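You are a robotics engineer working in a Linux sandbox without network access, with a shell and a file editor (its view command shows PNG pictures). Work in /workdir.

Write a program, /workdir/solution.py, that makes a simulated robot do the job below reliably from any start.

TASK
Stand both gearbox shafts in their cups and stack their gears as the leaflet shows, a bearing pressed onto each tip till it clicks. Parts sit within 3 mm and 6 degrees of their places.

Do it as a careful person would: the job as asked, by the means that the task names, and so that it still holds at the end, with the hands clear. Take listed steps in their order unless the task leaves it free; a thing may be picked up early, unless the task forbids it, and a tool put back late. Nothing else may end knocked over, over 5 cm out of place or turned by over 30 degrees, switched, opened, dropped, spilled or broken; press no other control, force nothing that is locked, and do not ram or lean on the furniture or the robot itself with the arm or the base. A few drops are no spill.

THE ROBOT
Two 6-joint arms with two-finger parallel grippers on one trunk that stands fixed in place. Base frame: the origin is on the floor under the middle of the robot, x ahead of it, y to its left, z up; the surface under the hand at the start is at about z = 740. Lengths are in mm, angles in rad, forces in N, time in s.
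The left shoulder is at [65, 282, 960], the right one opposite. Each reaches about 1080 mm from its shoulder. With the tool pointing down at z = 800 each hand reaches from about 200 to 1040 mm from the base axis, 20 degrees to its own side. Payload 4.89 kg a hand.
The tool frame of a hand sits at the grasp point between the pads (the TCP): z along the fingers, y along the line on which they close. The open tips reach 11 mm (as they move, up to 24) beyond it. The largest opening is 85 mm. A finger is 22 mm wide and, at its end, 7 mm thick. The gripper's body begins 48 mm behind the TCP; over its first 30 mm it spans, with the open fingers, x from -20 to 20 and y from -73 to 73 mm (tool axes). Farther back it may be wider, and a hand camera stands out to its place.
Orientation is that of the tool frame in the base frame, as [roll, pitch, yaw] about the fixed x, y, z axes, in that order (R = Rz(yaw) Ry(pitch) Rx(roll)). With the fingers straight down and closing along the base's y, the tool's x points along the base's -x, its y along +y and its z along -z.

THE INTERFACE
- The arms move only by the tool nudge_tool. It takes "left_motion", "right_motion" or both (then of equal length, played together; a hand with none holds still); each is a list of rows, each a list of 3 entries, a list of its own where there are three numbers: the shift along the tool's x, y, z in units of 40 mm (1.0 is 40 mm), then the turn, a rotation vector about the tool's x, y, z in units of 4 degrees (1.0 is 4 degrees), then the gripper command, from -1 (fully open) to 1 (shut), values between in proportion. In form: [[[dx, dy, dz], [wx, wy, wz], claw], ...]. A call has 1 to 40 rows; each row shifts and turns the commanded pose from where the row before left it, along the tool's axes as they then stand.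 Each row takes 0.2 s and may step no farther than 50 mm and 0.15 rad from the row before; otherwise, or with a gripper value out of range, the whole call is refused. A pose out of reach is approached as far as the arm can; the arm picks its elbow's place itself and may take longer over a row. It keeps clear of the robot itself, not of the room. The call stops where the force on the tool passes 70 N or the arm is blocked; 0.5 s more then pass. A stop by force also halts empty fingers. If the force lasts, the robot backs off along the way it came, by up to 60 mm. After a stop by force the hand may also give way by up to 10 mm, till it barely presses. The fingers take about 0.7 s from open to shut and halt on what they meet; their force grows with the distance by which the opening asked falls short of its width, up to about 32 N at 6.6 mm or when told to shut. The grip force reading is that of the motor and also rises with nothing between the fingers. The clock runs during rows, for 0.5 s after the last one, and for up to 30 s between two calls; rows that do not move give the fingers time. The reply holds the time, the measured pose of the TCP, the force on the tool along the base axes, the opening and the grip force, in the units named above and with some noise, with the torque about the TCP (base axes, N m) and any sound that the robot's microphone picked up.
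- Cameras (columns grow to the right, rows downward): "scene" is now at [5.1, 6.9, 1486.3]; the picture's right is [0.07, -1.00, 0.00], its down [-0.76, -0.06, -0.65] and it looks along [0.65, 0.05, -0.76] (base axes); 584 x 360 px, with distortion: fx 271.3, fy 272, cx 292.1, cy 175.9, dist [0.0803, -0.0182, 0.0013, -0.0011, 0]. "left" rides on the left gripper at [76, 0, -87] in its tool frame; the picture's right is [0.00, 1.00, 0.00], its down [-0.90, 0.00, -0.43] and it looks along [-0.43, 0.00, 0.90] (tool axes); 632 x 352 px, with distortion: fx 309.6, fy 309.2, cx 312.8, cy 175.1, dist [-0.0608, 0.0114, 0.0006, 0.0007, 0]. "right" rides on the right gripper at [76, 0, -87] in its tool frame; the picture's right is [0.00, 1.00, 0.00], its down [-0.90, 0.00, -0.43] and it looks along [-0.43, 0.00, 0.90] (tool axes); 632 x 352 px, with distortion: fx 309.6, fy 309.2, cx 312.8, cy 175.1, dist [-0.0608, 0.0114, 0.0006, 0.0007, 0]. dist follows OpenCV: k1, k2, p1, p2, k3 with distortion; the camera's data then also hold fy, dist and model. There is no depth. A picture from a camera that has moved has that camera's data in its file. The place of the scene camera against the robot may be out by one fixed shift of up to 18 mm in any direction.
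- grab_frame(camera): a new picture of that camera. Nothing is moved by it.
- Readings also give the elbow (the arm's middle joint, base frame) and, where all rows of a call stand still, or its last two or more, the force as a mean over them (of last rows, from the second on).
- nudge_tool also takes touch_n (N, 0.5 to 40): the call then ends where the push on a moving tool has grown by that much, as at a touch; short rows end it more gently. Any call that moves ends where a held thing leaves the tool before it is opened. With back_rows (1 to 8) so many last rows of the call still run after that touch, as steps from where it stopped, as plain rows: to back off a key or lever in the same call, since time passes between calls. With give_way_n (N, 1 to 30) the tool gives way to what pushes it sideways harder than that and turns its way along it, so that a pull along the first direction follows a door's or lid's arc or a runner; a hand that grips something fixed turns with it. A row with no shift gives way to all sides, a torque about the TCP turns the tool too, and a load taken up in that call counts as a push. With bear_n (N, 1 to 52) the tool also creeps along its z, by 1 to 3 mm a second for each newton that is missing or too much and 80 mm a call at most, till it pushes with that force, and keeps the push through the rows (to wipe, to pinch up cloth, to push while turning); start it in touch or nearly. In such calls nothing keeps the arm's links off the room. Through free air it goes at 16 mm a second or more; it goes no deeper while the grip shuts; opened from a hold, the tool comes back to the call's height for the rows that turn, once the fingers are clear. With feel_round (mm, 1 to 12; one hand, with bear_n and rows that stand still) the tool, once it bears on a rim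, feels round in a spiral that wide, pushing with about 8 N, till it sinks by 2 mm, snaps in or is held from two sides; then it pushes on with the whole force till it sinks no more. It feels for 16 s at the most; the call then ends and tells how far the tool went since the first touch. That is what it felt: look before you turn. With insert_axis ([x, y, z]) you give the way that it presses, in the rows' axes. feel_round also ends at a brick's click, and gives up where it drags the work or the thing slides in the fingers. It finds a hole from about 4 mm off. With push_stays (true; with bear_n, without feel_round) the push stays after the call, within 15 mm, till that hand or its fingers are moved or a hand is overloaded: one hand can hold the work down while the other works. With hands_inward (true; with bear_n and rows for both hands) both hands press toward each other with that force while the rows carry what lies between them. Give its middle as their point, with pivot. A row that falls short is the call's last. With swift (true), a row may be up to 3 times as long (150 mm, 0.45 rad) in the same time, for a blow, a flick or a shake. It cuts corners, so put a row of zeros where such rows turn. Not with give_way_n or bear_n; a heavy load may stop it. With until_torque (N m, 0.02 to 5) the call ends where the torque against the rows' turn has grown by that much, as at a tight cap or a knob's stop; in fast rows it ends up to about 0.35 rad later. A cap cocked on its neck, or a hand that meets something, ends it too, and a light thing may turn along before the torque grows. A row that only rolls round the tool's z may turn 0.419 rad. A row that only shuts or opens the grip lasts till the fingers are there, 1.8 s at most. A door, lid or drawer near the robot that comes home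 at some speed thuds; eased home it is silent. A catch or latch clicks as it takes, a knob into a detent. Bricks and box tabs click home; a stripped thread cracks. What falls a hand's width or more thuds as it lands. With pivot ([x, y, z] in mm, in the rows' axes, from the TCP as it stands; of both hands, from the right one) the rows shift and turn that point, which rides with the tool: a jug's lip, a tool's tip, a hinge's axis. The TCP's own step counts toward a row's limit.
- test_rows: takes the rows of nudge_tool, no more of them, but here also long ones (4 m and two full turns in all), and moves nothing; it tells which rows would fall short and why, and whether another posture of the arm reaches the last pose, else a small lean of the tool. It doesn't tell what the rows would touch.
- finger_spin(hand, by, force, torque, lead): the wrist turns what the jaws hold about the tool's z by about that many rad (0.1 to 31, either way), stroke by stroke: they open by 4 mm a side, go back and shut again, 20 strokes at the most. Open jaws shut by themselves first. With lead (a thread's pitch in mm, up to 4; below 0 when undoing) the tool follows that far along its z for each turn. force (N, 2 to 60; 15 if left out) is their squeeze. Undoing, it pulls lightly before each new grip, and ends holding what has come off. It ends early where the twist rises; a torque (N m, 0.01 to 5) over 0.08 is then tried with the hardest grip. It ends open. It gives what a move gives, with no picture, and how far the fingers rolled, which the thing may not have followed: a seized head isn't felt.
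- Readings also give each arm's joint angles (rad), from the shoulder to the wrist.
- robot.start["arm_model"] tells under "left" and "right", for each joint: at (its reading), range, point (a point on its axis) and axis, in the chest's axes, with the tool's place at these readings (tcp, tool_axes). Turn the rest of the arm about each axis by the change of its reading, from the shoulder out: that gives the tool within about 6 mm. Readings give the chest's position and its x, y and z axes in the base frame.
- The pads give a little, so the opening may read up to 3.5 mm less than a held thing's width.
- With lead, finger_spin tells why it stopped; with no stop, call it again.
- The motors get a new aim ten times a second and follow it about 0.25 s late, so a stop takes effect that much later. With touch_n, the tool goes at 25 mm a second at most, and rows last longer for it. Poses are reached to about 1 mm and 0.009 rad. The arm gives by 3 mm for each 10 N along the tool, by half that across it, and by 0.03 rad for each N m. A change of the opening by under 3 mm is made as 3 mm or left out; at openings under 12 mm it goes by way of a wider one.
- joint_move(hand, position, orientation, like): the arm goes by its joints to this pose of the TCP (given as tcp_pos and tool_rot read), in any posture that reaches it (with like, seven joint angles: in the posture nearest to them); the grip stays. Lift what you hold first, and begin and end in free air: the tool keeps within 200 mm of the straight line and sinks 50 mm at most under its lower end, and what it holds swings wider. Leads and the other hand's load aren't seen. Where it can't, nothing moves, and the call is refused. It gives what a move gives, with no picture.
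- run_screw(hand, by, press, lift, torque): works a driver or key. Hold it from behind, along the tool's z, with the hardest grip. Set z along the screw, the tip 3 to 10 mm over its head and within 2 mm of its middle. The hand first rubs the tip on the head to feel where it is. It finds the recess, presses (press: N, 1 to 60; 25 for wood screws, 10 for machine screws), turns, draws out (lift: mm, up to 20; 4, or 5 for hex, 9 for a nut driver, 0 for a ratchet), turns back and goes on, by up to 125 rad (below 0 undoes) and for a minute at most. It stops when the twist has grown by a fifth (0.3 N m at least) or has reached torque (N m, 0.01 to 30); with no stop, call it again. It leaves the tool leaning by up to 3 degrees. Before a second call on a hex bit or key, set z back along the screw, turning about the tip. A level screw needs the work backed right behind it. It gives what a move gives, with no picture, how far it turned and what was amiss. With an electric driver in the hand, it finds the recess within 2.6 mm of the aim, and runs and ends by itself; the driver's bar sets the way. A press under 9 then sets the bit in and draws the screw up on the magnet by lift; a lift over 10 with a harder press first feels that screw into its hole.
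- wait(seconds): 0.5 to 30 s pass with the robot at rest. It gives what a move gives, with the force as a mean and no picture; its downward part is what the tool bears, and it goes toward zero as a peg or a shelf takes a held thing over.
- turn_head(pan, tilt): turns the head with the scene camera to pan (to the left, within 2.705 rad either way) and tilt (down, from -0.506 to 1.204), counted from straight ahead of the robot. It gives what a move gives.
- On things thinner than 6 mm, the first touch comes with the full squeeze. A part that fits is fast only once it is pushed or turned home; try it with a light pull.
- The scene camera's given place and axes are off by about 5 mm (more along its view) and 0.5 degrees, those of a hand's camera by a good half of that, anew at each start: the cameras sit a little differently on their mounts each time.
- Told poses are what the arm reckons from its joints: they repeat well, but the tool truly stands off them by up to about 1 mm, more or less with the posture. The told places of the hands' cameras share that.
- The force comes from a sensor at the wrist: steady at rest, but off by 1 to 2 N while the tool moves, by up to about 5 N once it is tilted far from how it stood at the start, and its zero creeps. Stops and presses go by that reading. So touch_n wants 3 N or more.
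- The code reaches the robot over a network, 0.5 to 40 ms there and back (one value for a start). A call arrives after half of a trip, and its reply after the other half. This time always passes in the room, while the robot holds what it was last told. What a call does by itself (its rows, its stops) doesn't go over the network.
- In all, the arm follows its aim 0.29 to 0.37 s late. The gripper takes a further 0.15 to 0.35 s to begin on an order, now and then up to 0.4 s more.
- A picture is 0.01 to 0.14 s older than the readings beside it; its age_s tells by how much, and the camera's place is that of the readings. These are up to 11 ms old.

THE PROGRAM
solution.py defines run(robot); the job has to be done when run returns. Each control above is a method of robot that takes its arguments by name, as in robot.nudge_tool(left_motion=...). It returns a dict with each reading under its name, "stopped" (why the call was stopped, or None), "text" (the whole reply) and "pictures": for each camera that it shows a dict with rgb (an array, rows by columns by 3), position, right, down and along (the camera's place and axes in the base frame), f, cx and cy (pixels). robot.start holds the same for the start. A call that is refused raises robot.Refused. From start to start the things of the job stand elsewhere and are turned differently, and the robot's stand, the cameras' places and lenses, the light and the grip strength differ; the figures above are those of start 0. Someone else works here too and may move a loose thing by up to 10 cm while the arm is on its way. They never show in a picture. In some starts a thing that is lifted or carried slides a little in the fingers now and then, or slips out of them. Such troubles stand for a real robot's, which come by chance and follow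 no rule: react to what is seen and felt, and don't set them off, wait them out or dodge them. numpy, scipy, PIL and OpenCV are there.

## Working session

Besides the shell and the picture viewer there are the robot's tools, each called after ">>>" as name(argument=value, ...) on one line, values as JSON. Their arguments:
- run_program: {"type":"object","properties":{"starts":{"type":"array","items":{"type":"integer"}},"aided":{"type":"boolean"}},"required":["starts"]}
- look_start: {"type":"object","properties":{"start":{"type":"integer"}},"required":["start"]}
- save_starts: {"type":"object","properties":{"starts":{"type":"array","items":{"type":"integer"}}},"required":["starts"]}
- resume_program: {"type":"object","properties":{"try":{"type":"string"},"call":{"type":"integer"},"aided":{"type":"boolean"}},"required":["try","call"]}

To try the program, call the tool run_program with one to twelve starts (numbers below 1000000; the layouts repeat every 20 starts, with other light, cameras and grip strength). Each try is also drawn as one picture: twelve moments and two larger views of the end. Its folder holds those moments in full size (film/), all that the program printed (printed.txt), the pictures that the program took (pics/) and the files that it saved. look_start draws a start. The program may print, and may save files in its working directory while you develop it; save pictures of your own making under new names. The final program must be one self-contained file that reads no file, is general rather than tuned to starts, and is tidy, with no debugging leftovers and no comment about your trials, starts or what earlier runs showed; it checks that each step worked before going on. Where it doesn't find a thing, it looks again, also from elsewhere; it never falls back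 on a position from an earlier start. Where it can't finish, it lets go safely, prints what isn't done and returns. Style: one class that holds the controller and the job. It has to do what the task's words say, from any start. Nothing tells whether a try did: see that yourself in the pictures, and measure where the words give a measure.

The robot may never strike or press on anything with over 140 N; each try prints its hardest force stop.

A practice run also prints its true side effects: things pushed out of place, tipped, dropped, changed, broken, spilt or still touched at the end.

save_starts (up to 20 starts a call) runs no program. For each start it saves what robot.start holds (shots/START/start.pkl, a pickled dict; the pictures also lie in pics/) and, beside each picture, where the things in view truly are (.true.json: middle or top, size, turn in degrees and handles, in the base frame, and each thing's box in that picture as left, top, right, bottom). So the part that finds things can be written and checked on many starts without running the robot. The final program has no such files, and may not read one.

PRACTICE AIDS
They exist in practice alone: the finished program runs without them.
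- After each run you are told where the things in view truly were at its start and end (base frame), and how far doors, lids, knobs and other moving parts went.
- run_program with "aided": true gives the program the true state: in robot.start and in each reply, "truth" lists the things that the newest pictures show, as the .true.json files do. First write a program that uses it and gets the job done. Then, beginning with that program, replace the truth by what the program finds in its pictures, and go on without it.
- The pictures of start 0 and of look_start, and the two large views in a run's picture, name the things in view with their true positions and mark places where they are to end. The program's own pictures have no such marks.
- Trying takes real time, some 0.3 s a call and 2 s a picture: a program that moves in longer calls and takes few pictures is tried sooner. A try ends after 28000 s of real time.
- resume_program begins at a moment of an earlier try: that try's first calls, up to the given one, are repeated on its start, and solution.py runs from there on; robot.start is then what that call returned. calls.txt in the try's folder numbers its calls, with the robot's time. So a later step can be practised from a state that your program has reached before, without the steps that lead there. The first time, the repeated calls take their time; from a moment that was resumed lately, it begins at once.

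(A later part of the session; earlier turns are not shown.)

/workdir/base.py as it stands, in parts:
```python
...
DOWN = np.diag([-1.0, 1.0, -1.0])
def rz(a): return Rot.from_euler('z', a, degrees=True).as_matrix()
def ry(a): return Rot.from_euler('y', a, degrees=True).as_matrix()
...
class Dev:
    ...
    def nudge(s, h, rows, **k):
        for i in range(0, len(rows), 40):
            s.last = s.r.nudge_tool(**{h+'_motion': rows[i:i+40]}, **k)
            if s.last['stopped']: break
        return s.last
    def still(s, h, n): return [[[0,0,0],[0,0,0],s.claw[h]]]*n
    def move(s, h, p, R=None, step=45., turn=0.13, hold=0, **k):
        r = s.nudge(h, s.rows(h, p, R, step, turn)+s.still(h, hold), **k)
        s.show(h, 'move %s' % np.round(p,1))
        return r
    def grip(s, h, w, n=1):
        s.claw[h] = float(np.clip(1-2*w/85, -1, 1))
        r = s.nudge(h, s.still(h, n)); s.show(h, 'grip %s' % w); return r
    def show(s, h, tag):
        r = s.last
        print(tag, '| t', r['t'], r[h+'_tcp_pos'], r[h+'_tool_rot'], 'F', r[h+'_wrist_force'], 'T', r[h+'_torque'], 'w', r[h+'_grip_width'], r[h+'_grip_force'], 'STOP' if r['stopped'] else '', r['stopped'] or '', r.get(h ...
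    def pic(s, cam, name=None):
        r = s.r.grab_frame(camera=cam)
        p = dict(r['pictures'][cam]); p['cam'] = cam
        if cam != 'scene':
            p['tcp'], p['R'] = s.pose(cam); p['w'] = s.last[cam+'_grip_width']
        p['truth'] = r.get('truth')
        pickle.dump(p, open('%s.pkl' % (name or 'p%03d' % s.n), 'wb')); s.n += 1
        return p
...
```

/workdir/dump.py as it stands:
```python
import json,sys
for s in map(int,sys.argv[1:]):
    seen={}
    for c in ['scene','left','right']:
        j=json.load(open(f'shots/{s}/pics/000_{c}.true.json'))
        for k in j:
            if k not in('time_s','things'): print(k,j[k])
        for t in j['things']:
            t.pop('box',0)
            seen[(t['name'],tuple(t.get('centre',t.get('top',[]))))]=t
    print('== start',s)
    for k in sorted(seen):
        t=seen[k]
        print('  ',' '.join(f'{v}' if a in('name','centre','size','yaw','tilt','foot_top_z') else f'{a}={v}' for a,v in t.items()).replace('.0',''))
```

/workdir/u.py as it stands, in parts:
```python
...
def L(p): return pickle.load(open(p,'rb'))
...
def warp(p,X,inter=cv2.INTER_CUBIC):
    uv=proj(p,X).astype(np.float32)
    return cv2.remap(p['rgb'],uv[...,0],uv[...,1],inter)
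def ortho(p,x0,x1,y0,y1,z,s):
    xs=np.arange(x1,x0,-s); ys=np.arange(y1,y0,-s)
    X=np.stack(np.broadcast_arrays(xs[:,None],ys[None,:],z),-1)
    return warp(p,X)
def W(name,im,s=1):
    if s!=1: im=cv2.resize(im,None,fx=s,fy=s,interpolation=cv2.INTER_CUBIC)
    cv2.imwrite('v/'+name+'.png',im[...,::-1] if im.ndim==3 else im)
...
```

View /workdir/v/a.png

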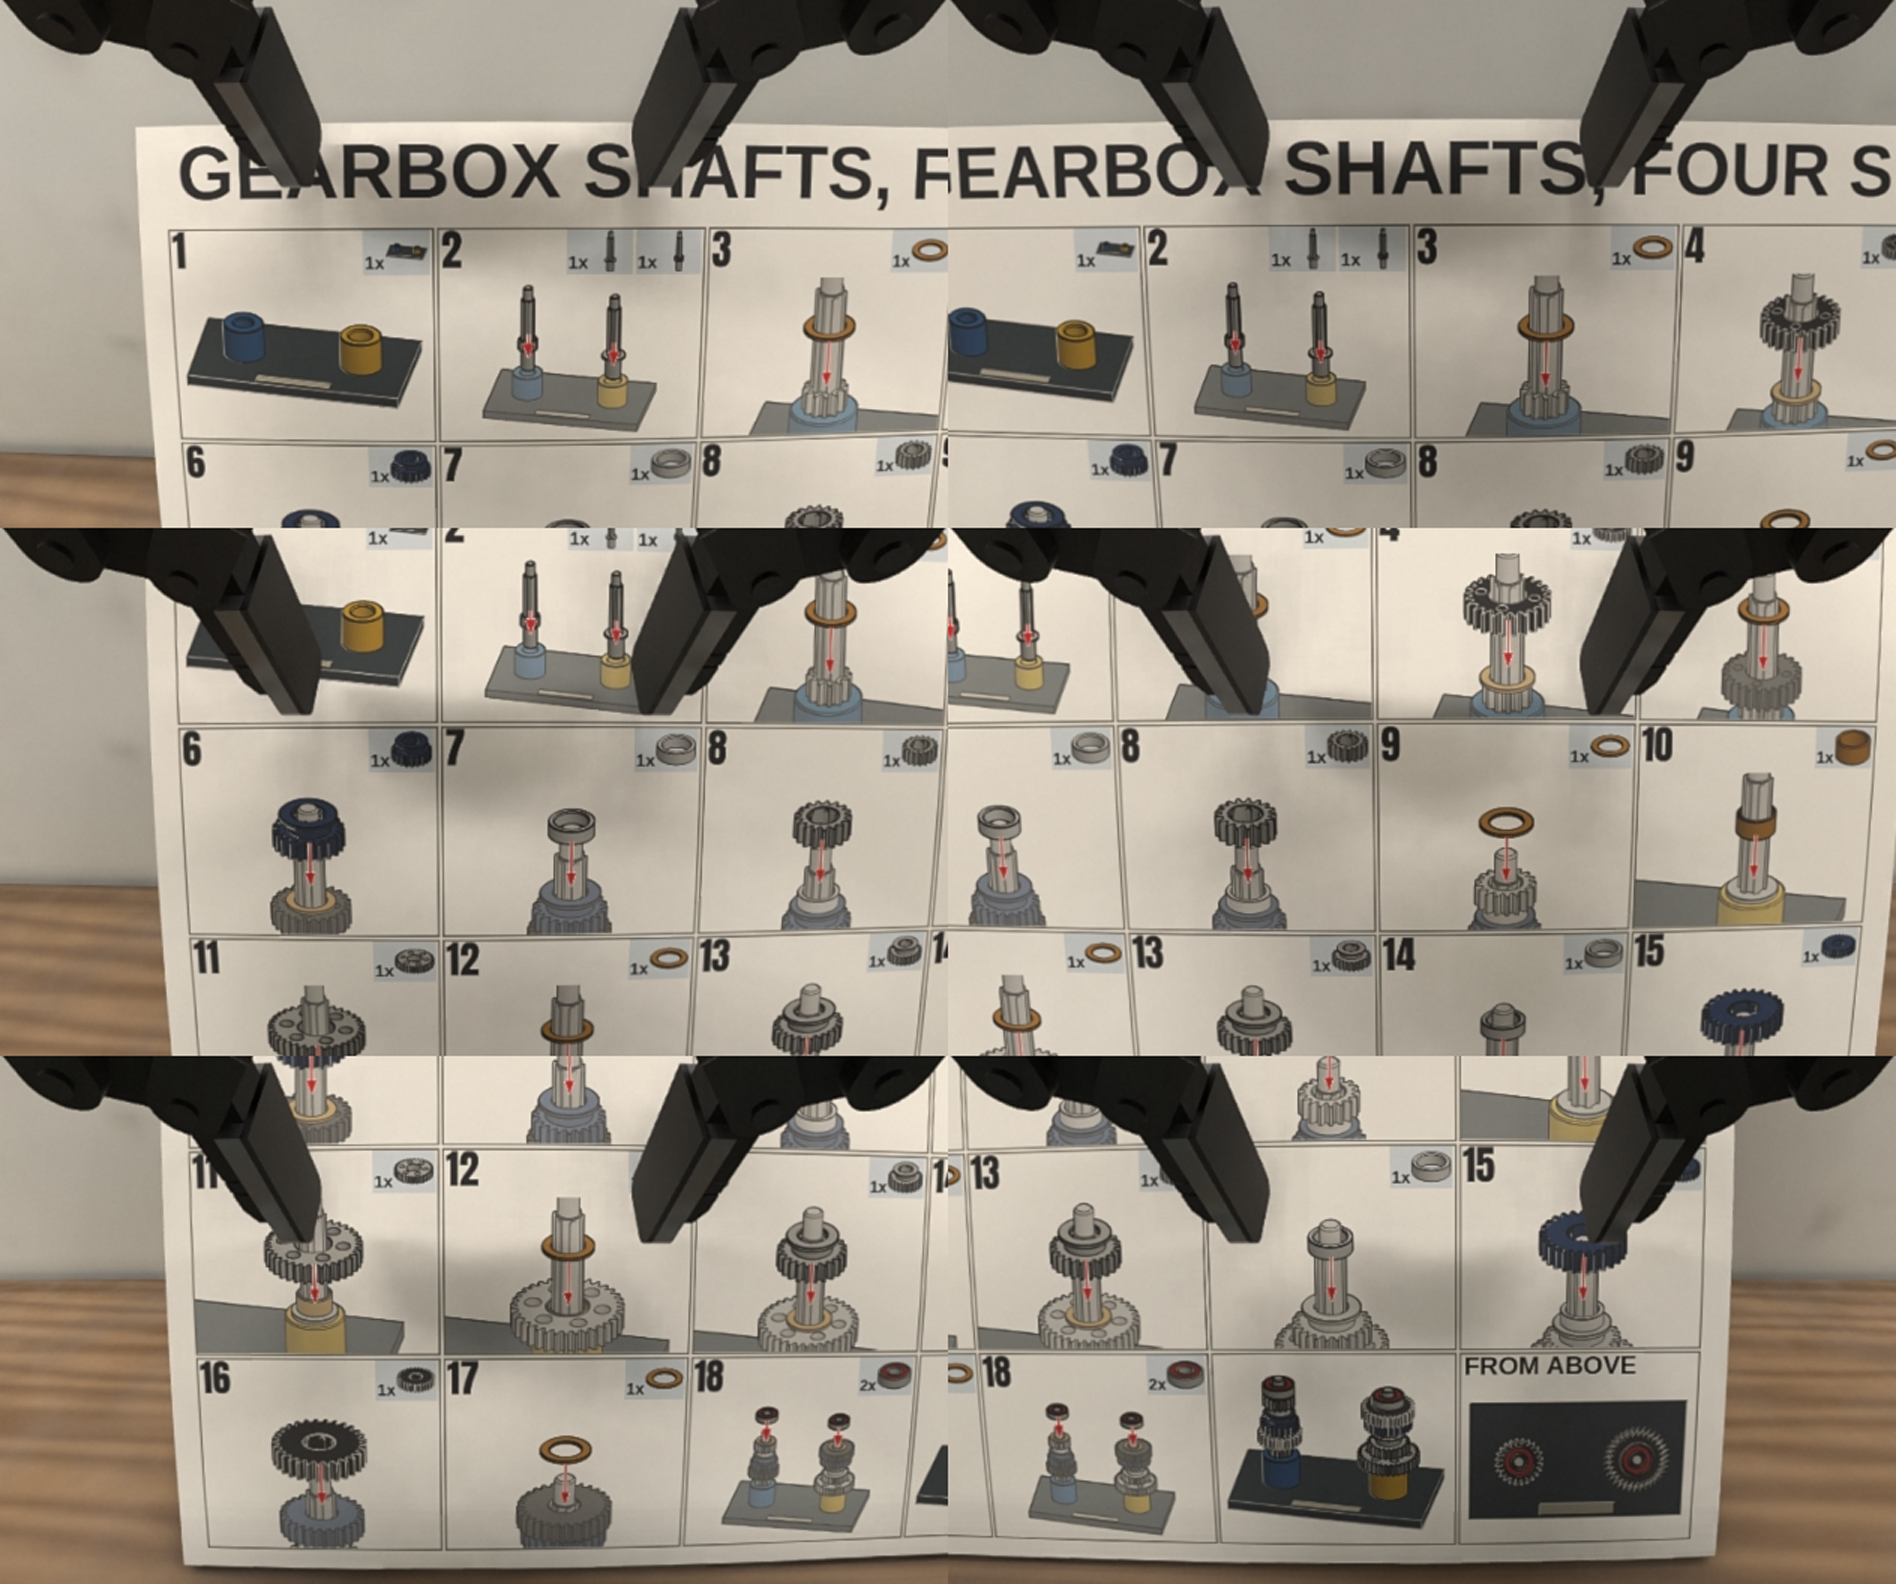

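View /workdir/v/b.png

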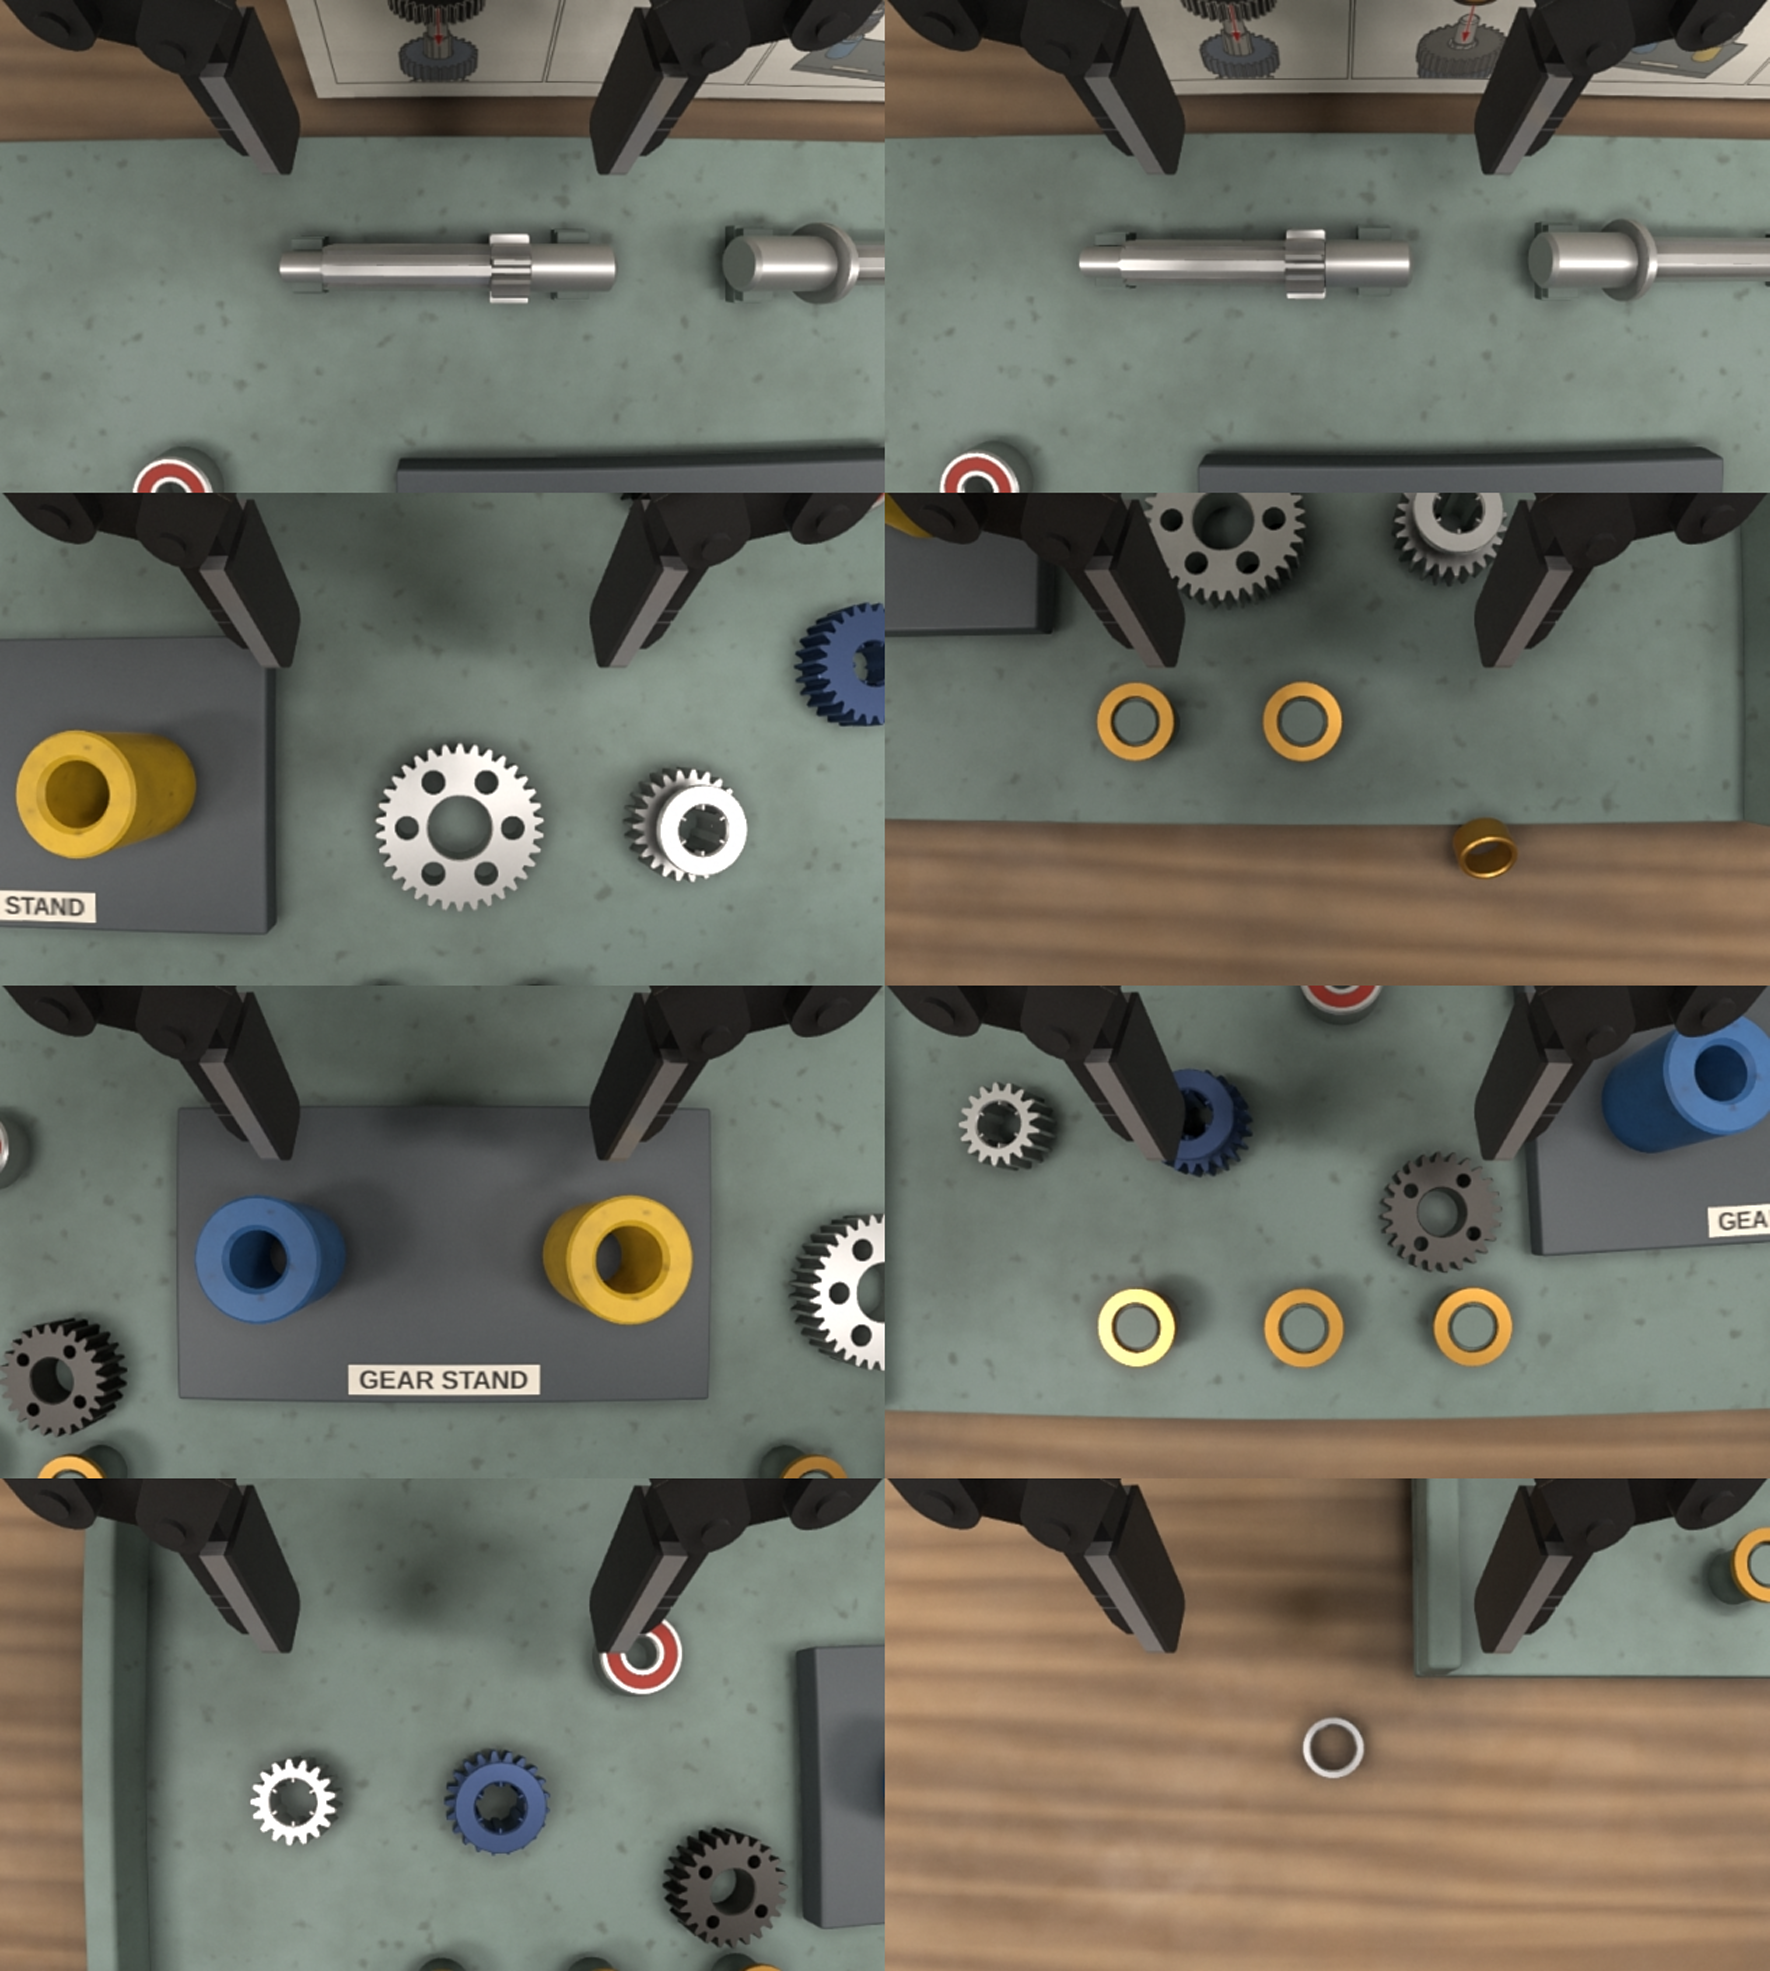

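View /workdir/v/c.png

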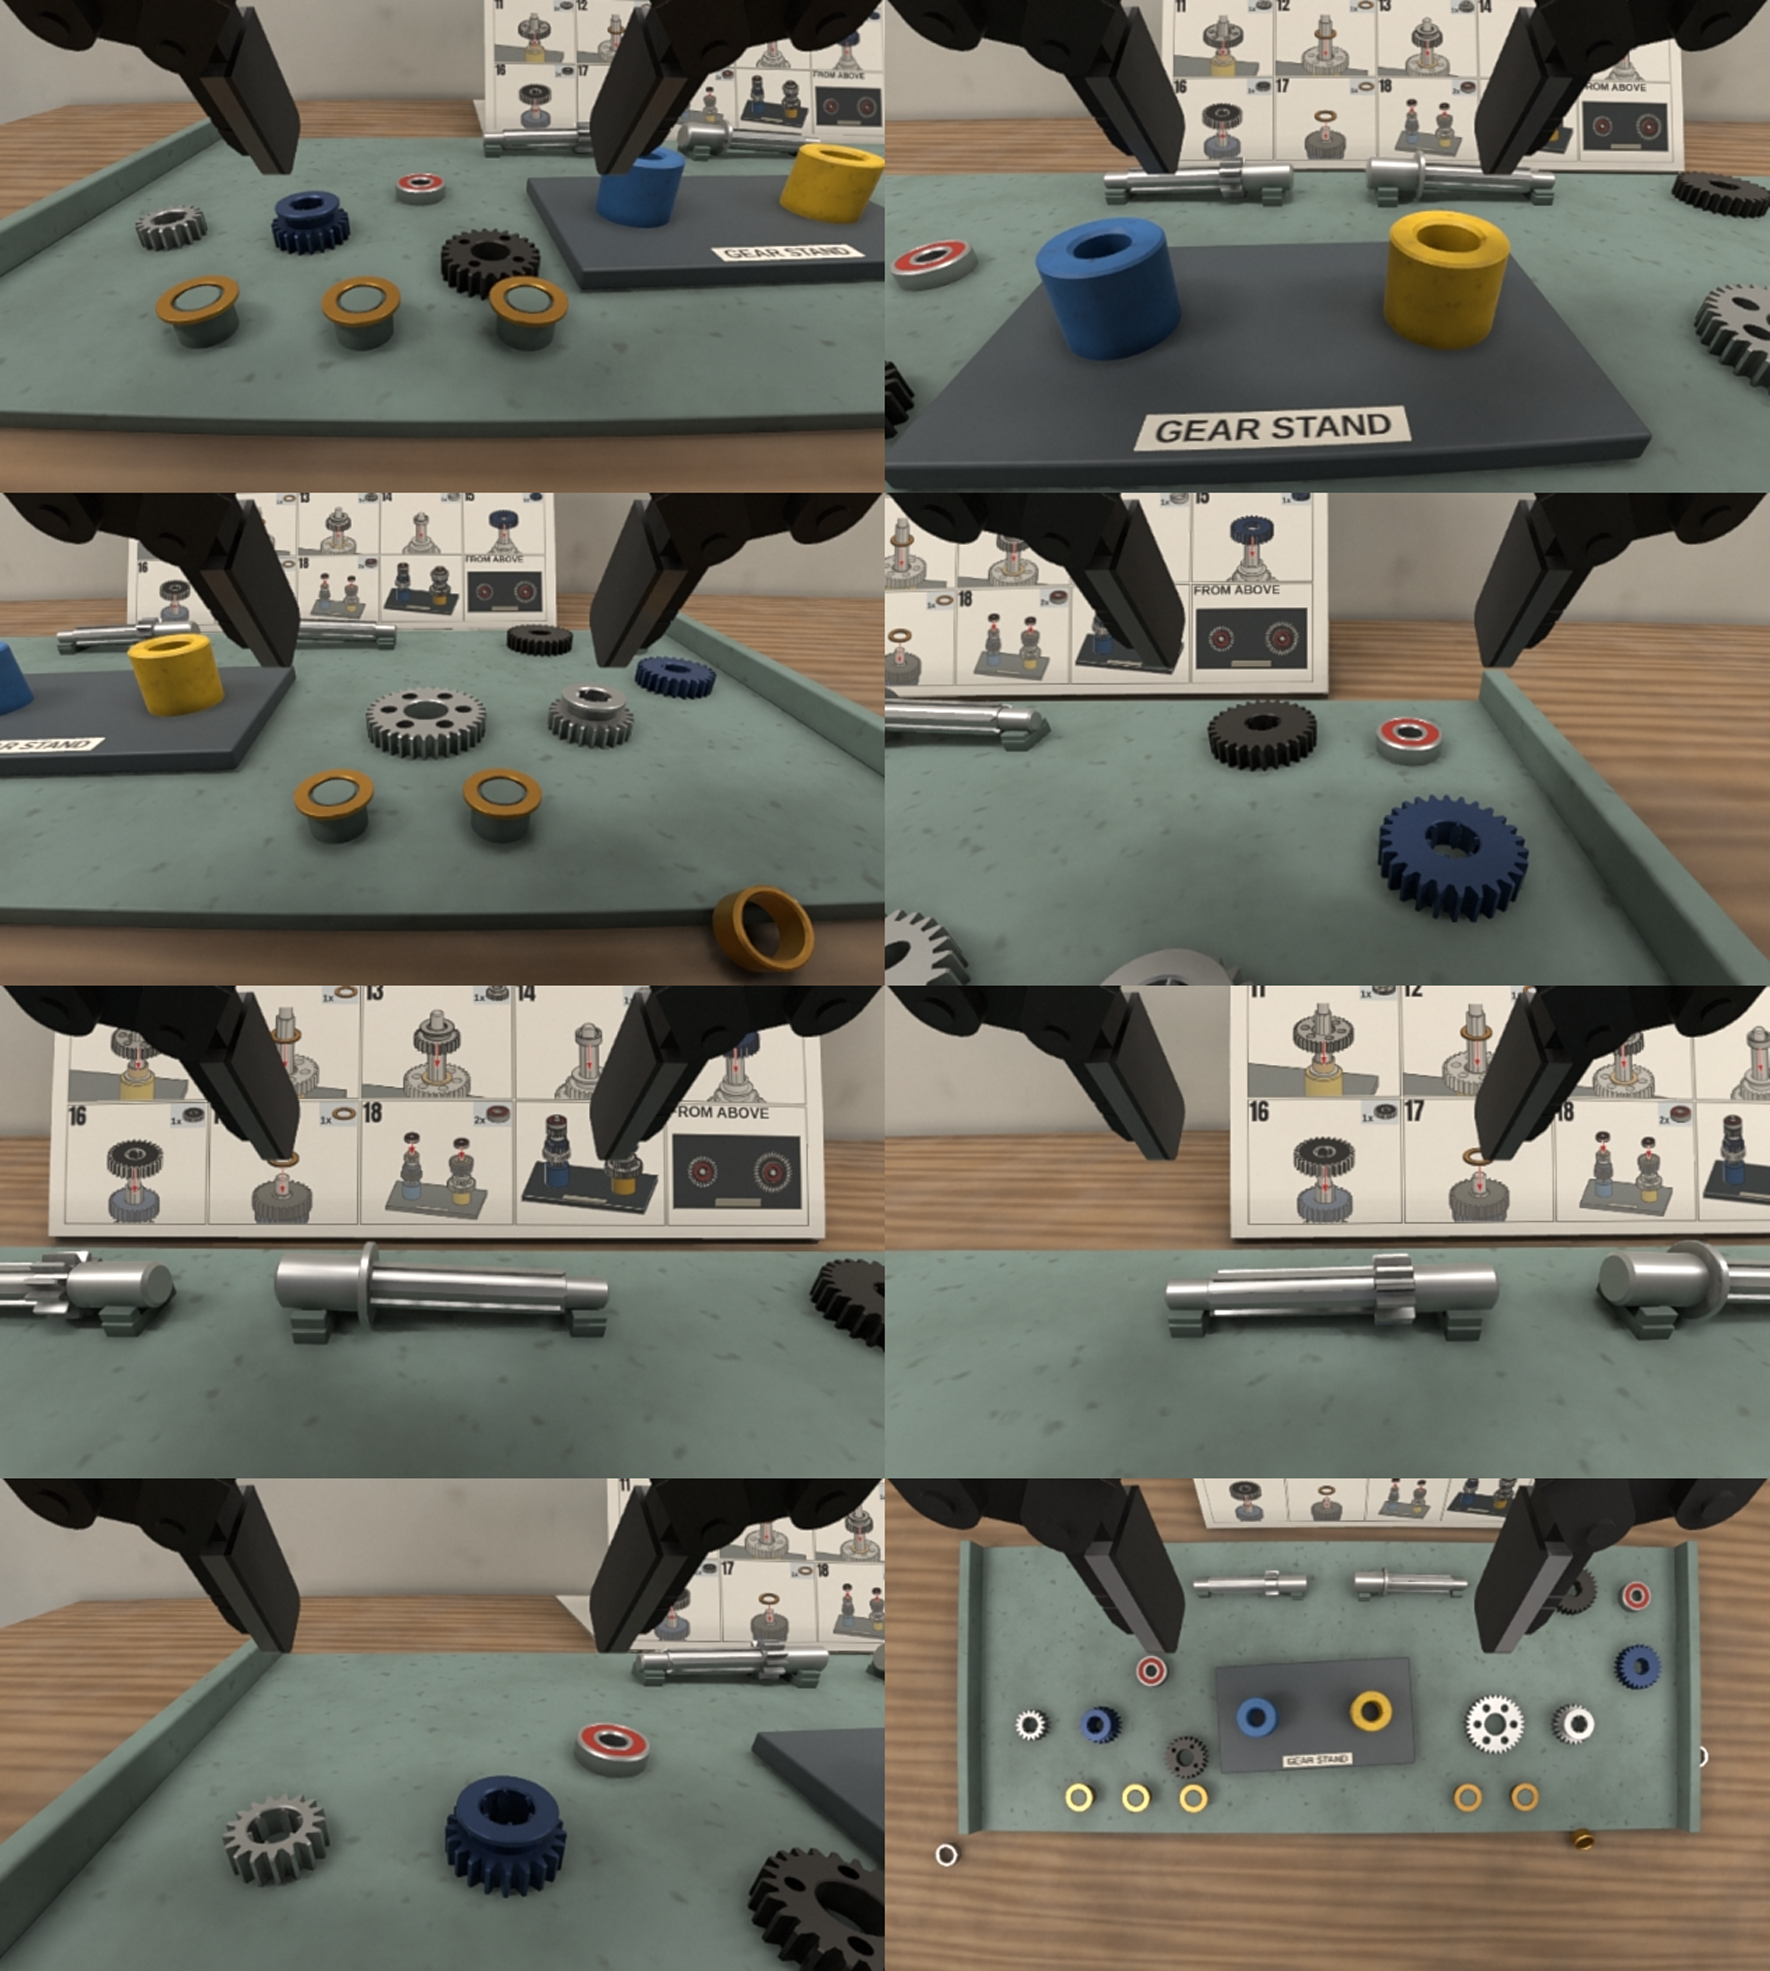

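```bash
cd /workdir && python3 -c "
from u import *
from scipy.spatial.transform import Rotation as Rot
P=[L(f'runs/004_start0/p{i:03d}.pkl') for i in range(24)]
seen=set()
for i,p in enumerate(P):
    for t in p['truth']:
        s=str({k:v for k,v in t.items() if k!='box'})
        if s not in seen and any(n in t['name'] for n in ('stand','bearing','board','leaf','rag','cloth')) or (s not in seen and len(t)>7): print(i,s)
        seen.add(s)
for p in P[::3]:
    C=np.c_[p['right'],p['down'],p['along']]
    print(np.round(p['R'].T@(p['position']-p['tcp']),2), np.round(Rot.from_matrix(p['R'].T@C).as_euler('xyz',degrees=True),2))
for s in range(6):
    st=L(f'shots/{s}/start.pkl')
    for h in ('left','right'):
        p=st['pictures'][h]; R=Rot.from_euler('xyz',st[h+'_tool_rot']).as_matrix();C=np.c_[p['right'],p['down'],p['along']]
        print(s,h,np.round(R.T@(p['position']-st[h+'_tcp_pos']),2), np.round(Rot.from_matrix(R.T@C).as_euler('xyz',degrees=True),2),p['f'],p['cx'],p['cy'],p['dist'])
a=ortho(P[6],744,784,42,182,762,0.1)
def side(p,x,y0,y1,z0,z1,s):
    zs=np.arange(z1,z0,-s); ys=np.arange(y1,y0,-s)
    d=np.array([x,0,762])-p['position']; d[1]=0; d/=np.linalg.norm(d); u=np.array([-d[2],0,d[0]])
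    return warp(p,np.array([x,0,762])+(zs[:,None,None]-762)*u+ys[None,:,None]*np.array([0,1,0]))
W('a',np.vstack([a,side(P[21],764,42,182,742,782,.1),side(P[20],766,-122,18,742,782,.1)]))
"; pip list 2>/dev/null | head -40; which gcc g++ cc
```

```text
[ 75.45   0.61 -87.44] [-2.557e+01 -4.000e-02  9.005e+01]
[ 75.67   0.92 -87.71] [-25.55  -0.1   90.01]
[ 77.     0.63 -87.52] [-2.551e+01 -5.000e-02  9.004e+01]
[ 76.77   0.78 -87.58] [-2.555e+01  4.000e-02  9.008e+01]
[ 76.51   0.57 -87.71] [-2.555e+01 -3.000e-02  9.005e+01]
[ 76.83   0.86 -87.77] [-2.555e+01 -6.000e-02  9.008e+01]
[ 75.53   0.58 -87.57] [-2.550e+01 -6.000e-02  9.001e+01]
[ 75.45   0.85 -87.17] [-2.555e+01 -6.000e-02  9.001e+01]
0 left [ 76.3    0.88 -87.7 ] [-2.555e+01 -8.000e-02  9.012e+01] 309.6 312.8 175.1 [-0.0608  0.0114  0.0006  0.0007  0.    ]
0 right [ 76.1   -1.27 -86.9 ] [-2.557e+01 -3.000e-02  9.003e+01] 309.6 312.8 175.1 [-0.0608  0.0114  0.0006  0.0007  0.    ]
1 left [ 76.   -0.5 -87.8] [-2.549e+01 -1.000e-02  8.982e+01] 309.6 312.8 175.1 [-0.0608  0.0114  0.0006  0.0007  0.    ]
1 right [ 77.3   0.  -86.9] [-2.554e+01 -8.000e-02  8.988e+01] 309.6 312.8 175.1 [-0.0608  0.0114  0.0006  0.0007  0.    ]
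2 left [ 76.9    0.37 -87.8 ] [-2.544e+01 -7.000e-02  9.001e+01] 309.6 312.8 175.1 [-0.0608  0.0114  0.0006  0.0007  0.    ]
2 right [ 75.5   -0.28 -86.9 ] [-25.4   -0.    89.91] 309.6 312.8 175.1 [-0.0608  0.0114  0.0006  0.0007  0.    ]
3 left [ 76.2   -0.69 -87.5 ] [-2.543e+01  5.000e-02  8.998e+01] 309.6 312.8 175.1 [-0.0608  0.0114  0.0006  0.0007  0.    ]
3 right [ 76.5    0.59 -86.7 ] [-2.547e+01  6.000e-02  9.004e+01] 309.6 312.8 175.1 [-0.0608  0.0114  0.0006  0.0007  0.    ]
4 left [ 76.6    0.81 -87.7 ] [-25.54  -0.    89.98] 309.6 312.8 175.1 [-0.0608  0.0114  0.0006  0.0007  0.    ]
4 right [ 75.6   -0.52 -86.8 ] [-2.553e+01  7.000e-02  9.005e+01] 309.6 312.8 175.1 [-0.0608  0.0114  0.0006  0.0007  0.    ]
5 left [ 76.92  -0.21 -87.85] [-25.41   0.1   90.11] 309.6 312.8 175.1 [-0.0608  0.0114  0.0006  0.0007  0.    ]
5 right [ 75.7   0.8 -87. ] [-2.547e+01  4.000e-02  9.004e+01] 309.6 312.8 175.1 [-0.0608  0.0114  0.0006  0.0007  0.    ]which: no gcc in (/usr/local/sbin:/usr/local/bin:/usr/sbin:/usr/bin:/sbin:/bin)
which: no g++ in (/usr/local/sbin:/usr/local/bin:/usr/sbin:/usr/bin:/sbin:/bin)
which: no cc in (/usr/local/sbin:/usr/local/bin:/usr/sbin:/usr/bin:/sbin:/bin)
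```

View /workdir/v/a.png

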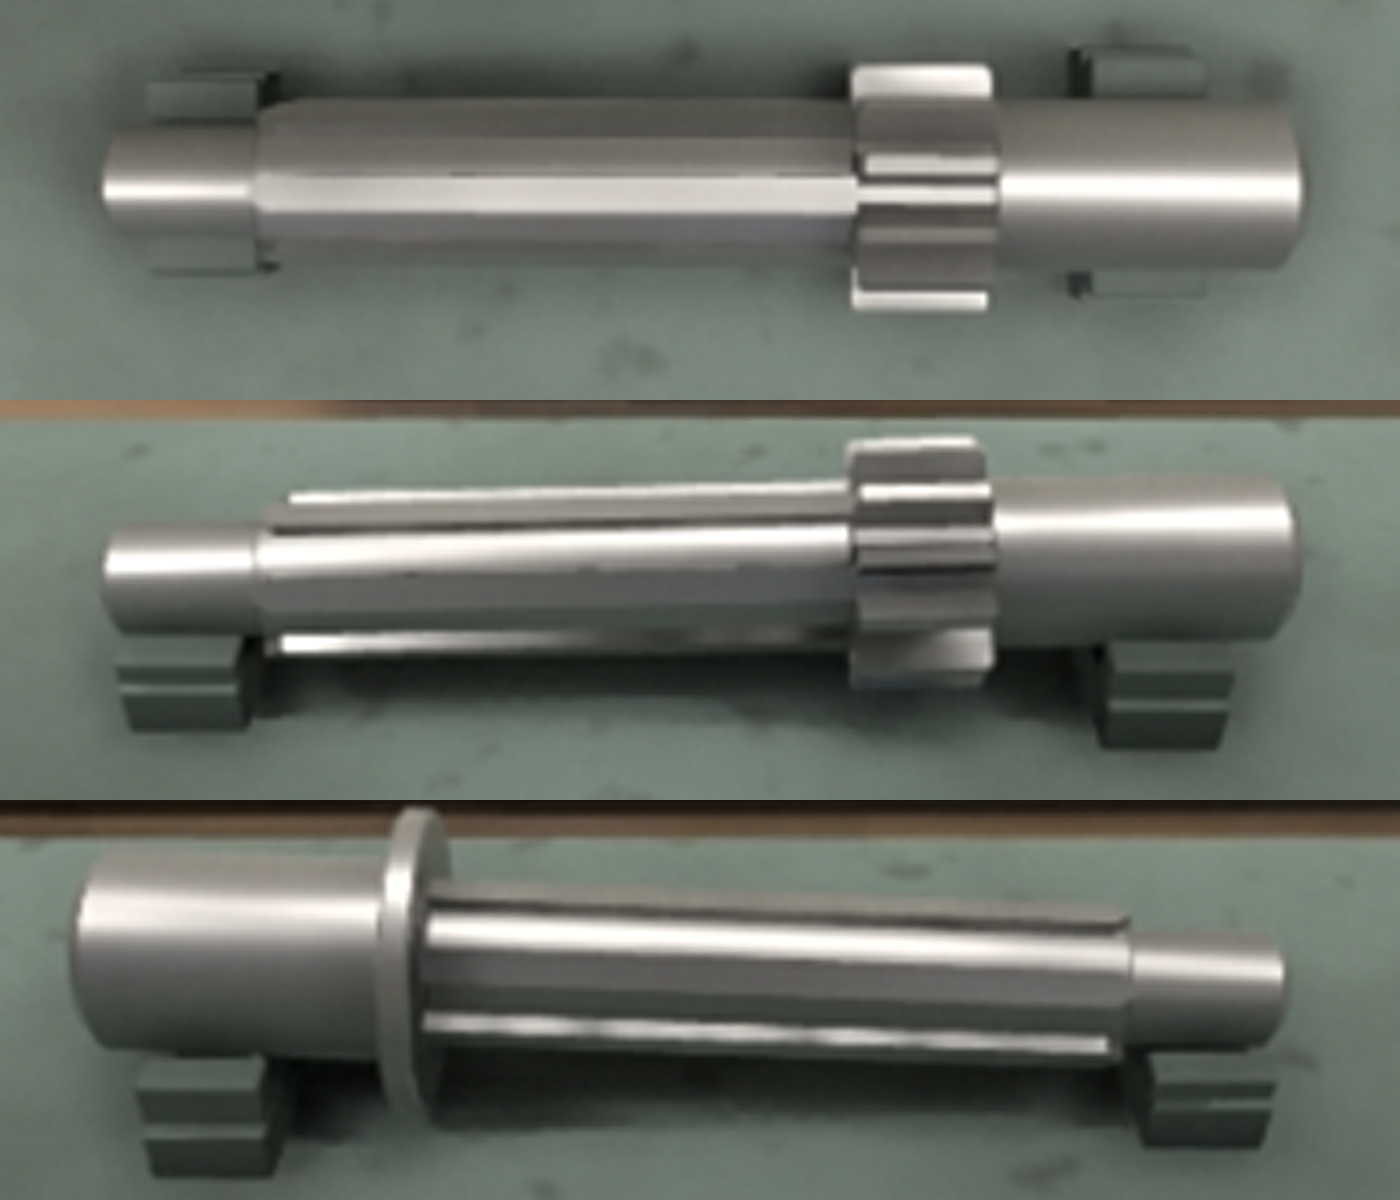

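```bash
cd /workdir
cat > e3.py <<'E'
def run(robot):
    d = Dev(robot)
    d.move('right', [450, -550, 1060], DOWN)
    h='left'
    d.move(h,[560,230,850],DOWN)
    for i in range(3):
        d.nudge(h,d.still(h,2)); d.show(h,'still')
    for i in range(4):
        d.nudge(h,[[[0.3/40,0,0],[0,0,0],-1]]); d.show(h,'x.3')
    for i in range(3):
        d.nudge(h,[[[0,2/40,0],[0,0,0],-1]]); d.show(h,'y2')
    for i in range(4):
        d.nudge(h,[[[0,0,10/40*(-1)**i],[0,0,0],-1]]); d.show(h,'z10')
    for i in range(4):
        d.nudge(h,[[[0,0,-(-1)**i],[0,0,0],-1]]*2); d.show(h,'z80')
        d.nudge(h,d.still(h,2)); d.show(h,'still')
    for h,y in (('left',230),('right',-140)):
        for yaw,tilt,z in ((0,0,830),(0,0,930),(90,0,850),(-90,0,850),(-150,0,850),(0,25,850),(0,-25,850)):
            d.move(h,[545,y,z],rz(yaw)@ry(tilt)@DOWN,hold=2); d.pic(h)
        d.move(h,[400,y,800],DOWN)
        for w in (85,60,40,25,12,0):
            d.grip(h,w); d.pic(h)
        d.grip(h,85)
        d.move(h,[450,np.sign(y)*500,1000],DOWN)
E
cat base.py e3.py > solution.py
```

```text
(no output)
```

>>> run_program(starts=[0], aided=true)

```text
start 0: the program ran to its end; ended at 86 s after 82 calls; force stops 0; side effects: none; picture: runs/005_start0/film.png
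truly, at the start (base frame, mm): pinion shaft middle [764.0, 112.0, 762.0], turned 160.0 degrees; flanged shaft middle [766.0, -52.0, 763.0], turned 147.0 degrees; thrust washer middle [545.0, 170.0, 764.0], turned -90.0 degrees; drilled gear middle [586.0, 180.0, 755.0], turned -34.0 degrees; thrust washer middle [545.0, 230.0, 764.0], turned -90.0 degrees; necked gear middle [620.0, 270.0, 759.0], turned -90.0 degrees; shaft collar middle [477.0, 453.0, 744.0], turned 173.0 degrees; small gear middle [620.0, 345.0, 755.0], turned -90.0 degrees; thrust washer middle [545.0, 290.0, 764.0], turned -90.0 degrees; gear bush middle [496.0, -240.0, 751.0], turned -105.0 degrees; large drilled gear middle [620.0, -140.0, 755.0], turned -90.0 degrees; thrust washer middle [545.0, -110.0, 764.0], turned -90.0 degrees; necked gear middle [620.0, -225.0, 759.0], turned -90.0 degrees; shaft collar middle [584.0, -374.0, 744.0], turned -95.0 degrees; plain gear middle [681.0, -299.0, 755.0], turned 124.0 degrees; large plain gear middle [763.0, -226.0, 755.0], turned -104.0 degrees
truly, at the end (base frame, mm): pinion shaft middle [764.0, 112.0, 762.0], turned 160.0 degrees; flanged shaft middle [766.0, -52.0, 763.0], turned 147.0 degrees; thrust washer middle [545.0, 170.0, 764.0], turned -90.0 degrees; drilled gear middle [586.0, 180.0, 755.0], turned -34.0 degrees; thrust washer middle [545.0, 230.0, 764.0], turned -90.0 degrees; necked gear middle [620.0, 270.0, 759.0], turned -90.0 degrees; shaft collar middle [477.0, 453.0, 744.0], turned 173.0 degrees; small gear middle [620.0, 345.0, 755.0], turned -90.0 degrees; thrust washer middle [545.0, 290.0, 764.0], turned -90.0 degrees; gear bush middle [496.0, -240.0, 751.0], turned -105.0 degrees; large drilled gear middle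 [620.0, -140.0, 755.0], turned -90.0 degrees; thrust washer middle [545.0, -110.0, 764.0], turned -90.0 degrees; necked gear middle [620.0, -225.0, 759.0], turned -90.0 degrees; shaft collar middle [584.0, -374.0, 744.0], turned -95.0 degrees; plain gear middle [681.0, -299.0, 755.0], turned 124.0 degrees; thrust washer middle [545.0, -170.0, 764.0], turned -90.0 degrees
 15: joint 6 at its end (1 is at the shoulder); short by 1.0 mm and 0.122 rad)')]
move [ 545 -140  850] | t 73.5 [544.5, -138.8, 849.9] [3.14, -0.002, 0.202] F [0.3, -0.6, 0.4] T [0.09, 0.03, -0.02] w 85.2 0.0    [('right hand out of reach, approached as far as the arm can', 'row 1 (row 1: joint 6 at its end (1 is at the shoulder); short by 2.0 mm and 0.105 rad)')]
move [ 545 -140  850] | t 74.3 [544.5, -137.7, 850.3] [3.131, -0.002, 0.211] F [-0.3, -0.4, 0.1] T [0.05, -0.05, 0.0] w 85.2 0.0    [('right hand out of reach, approached as far as the arm can', 'row 1 (row 1: joint 6 at its end (1 is at the shoulder); short by 1.0 mm and 0.122 rad)')]
move [ 545 -140  850] | t 75.2 [544.4, -136.7, 850.1] [3.131, -0.002, 0.211] F [0.2, -0.5, -0.1] T [0.08, 0.02, -0.01] w 85.2 0.0    [('right hand out of reach, approached as far as the arm can', 'row 1 (row 1: joint 6 at its end (1 is at the shoulder); short by 1.0 mm and 0.122 rad)')]
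move [ 400 -140  800] | t 76.0 [543.5, -135.8, 849.1] [3.131, -0.002, 0.211] F [0.2, -0.5, 0.3] T [0.06, 0.01, -0.02] w 85.2 0.1    [('right hand out of reach, approached as far as the arm can', 'row 1 (row 1: joint 6 at its end (1 is at the shoulder); short by 6.0 mm and 0.122 rad)')]
grip 85 | t 76.9 [543.6, -135.9, 849.2] [3.131, -0.002, 0.211] F [0.0, -0.1, 0.0] T [0.02, 0.0, -0.02] w 85.2 0.0   [-0.01, -0.39, 0.25] 
grip 60 | t 78.3 [543.5, -135.9, 849.2] [3.131, -0.002, 0.211] F [-0.2, -0.5, 0.2] T [0.07, -0.03, -0.01] w 60.4 0.0   [-0.01, -0.36, 0.24] 
grip 40 | t 79.8 [543.6, -135.9, 849.2] [3.131, -0.002, 0.211] F [-0.1, -0.4, 0.3] T [0.07, -0.01, -0.01] w 40.4 0.0   [-0.01, -0.37, 0.26] 
grip 25 | t 81.2 [543.6, -135.9, 849.2] [3.131, -0.002, 0.211] F [-0.1, -0.3, 0.3] T [0.04, -0.01, -0.01] w 25.2 0.1   [-0.01, -0.38, 0.23] 
grip 12 | t 82.4 [543.6, -135.9, 849.2] [3.131, -0.002, 0.211] F [-0.2, -0.5, 0.3] T [0.06, -0.03, -0.01] w 12.4 0.0   [-0.02, -0.37, 0.24] 
grip 0 | t 83.7 [543.6, -135.9, 849.2] [3.131, -0.002, 0.211] F [0.0, -0.4, 0.4] T [0.06, 0.01, -0.02] w 0.0 23.5   [-0.02, -0.35, 0.22] 
grip 85 | t 85.3 [543.6, -135.9, 849.2] [3.131, -0.002, 0.211] F [-0.2, -0.2, 0.2] T [0.04, -0.03, -0.02] w 85.2 0.2   [-0.05, -0.4, 0.25] 
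move [ 450 -500 1000] | t 86.2 [543.5, -136.0, 850.4] [3.131, -0.002, 0.211] F [-0.4, 0.4, 0.1] T [-0.05, -0.06, -0.01] w 85.2 0.2    [('right hand out of reach, approached as far as the arm can', 'row 1 (row 1: joint 6 at its end (1 is at the shoulder); short by 17.0 mm and 0.122 rad)')]
```

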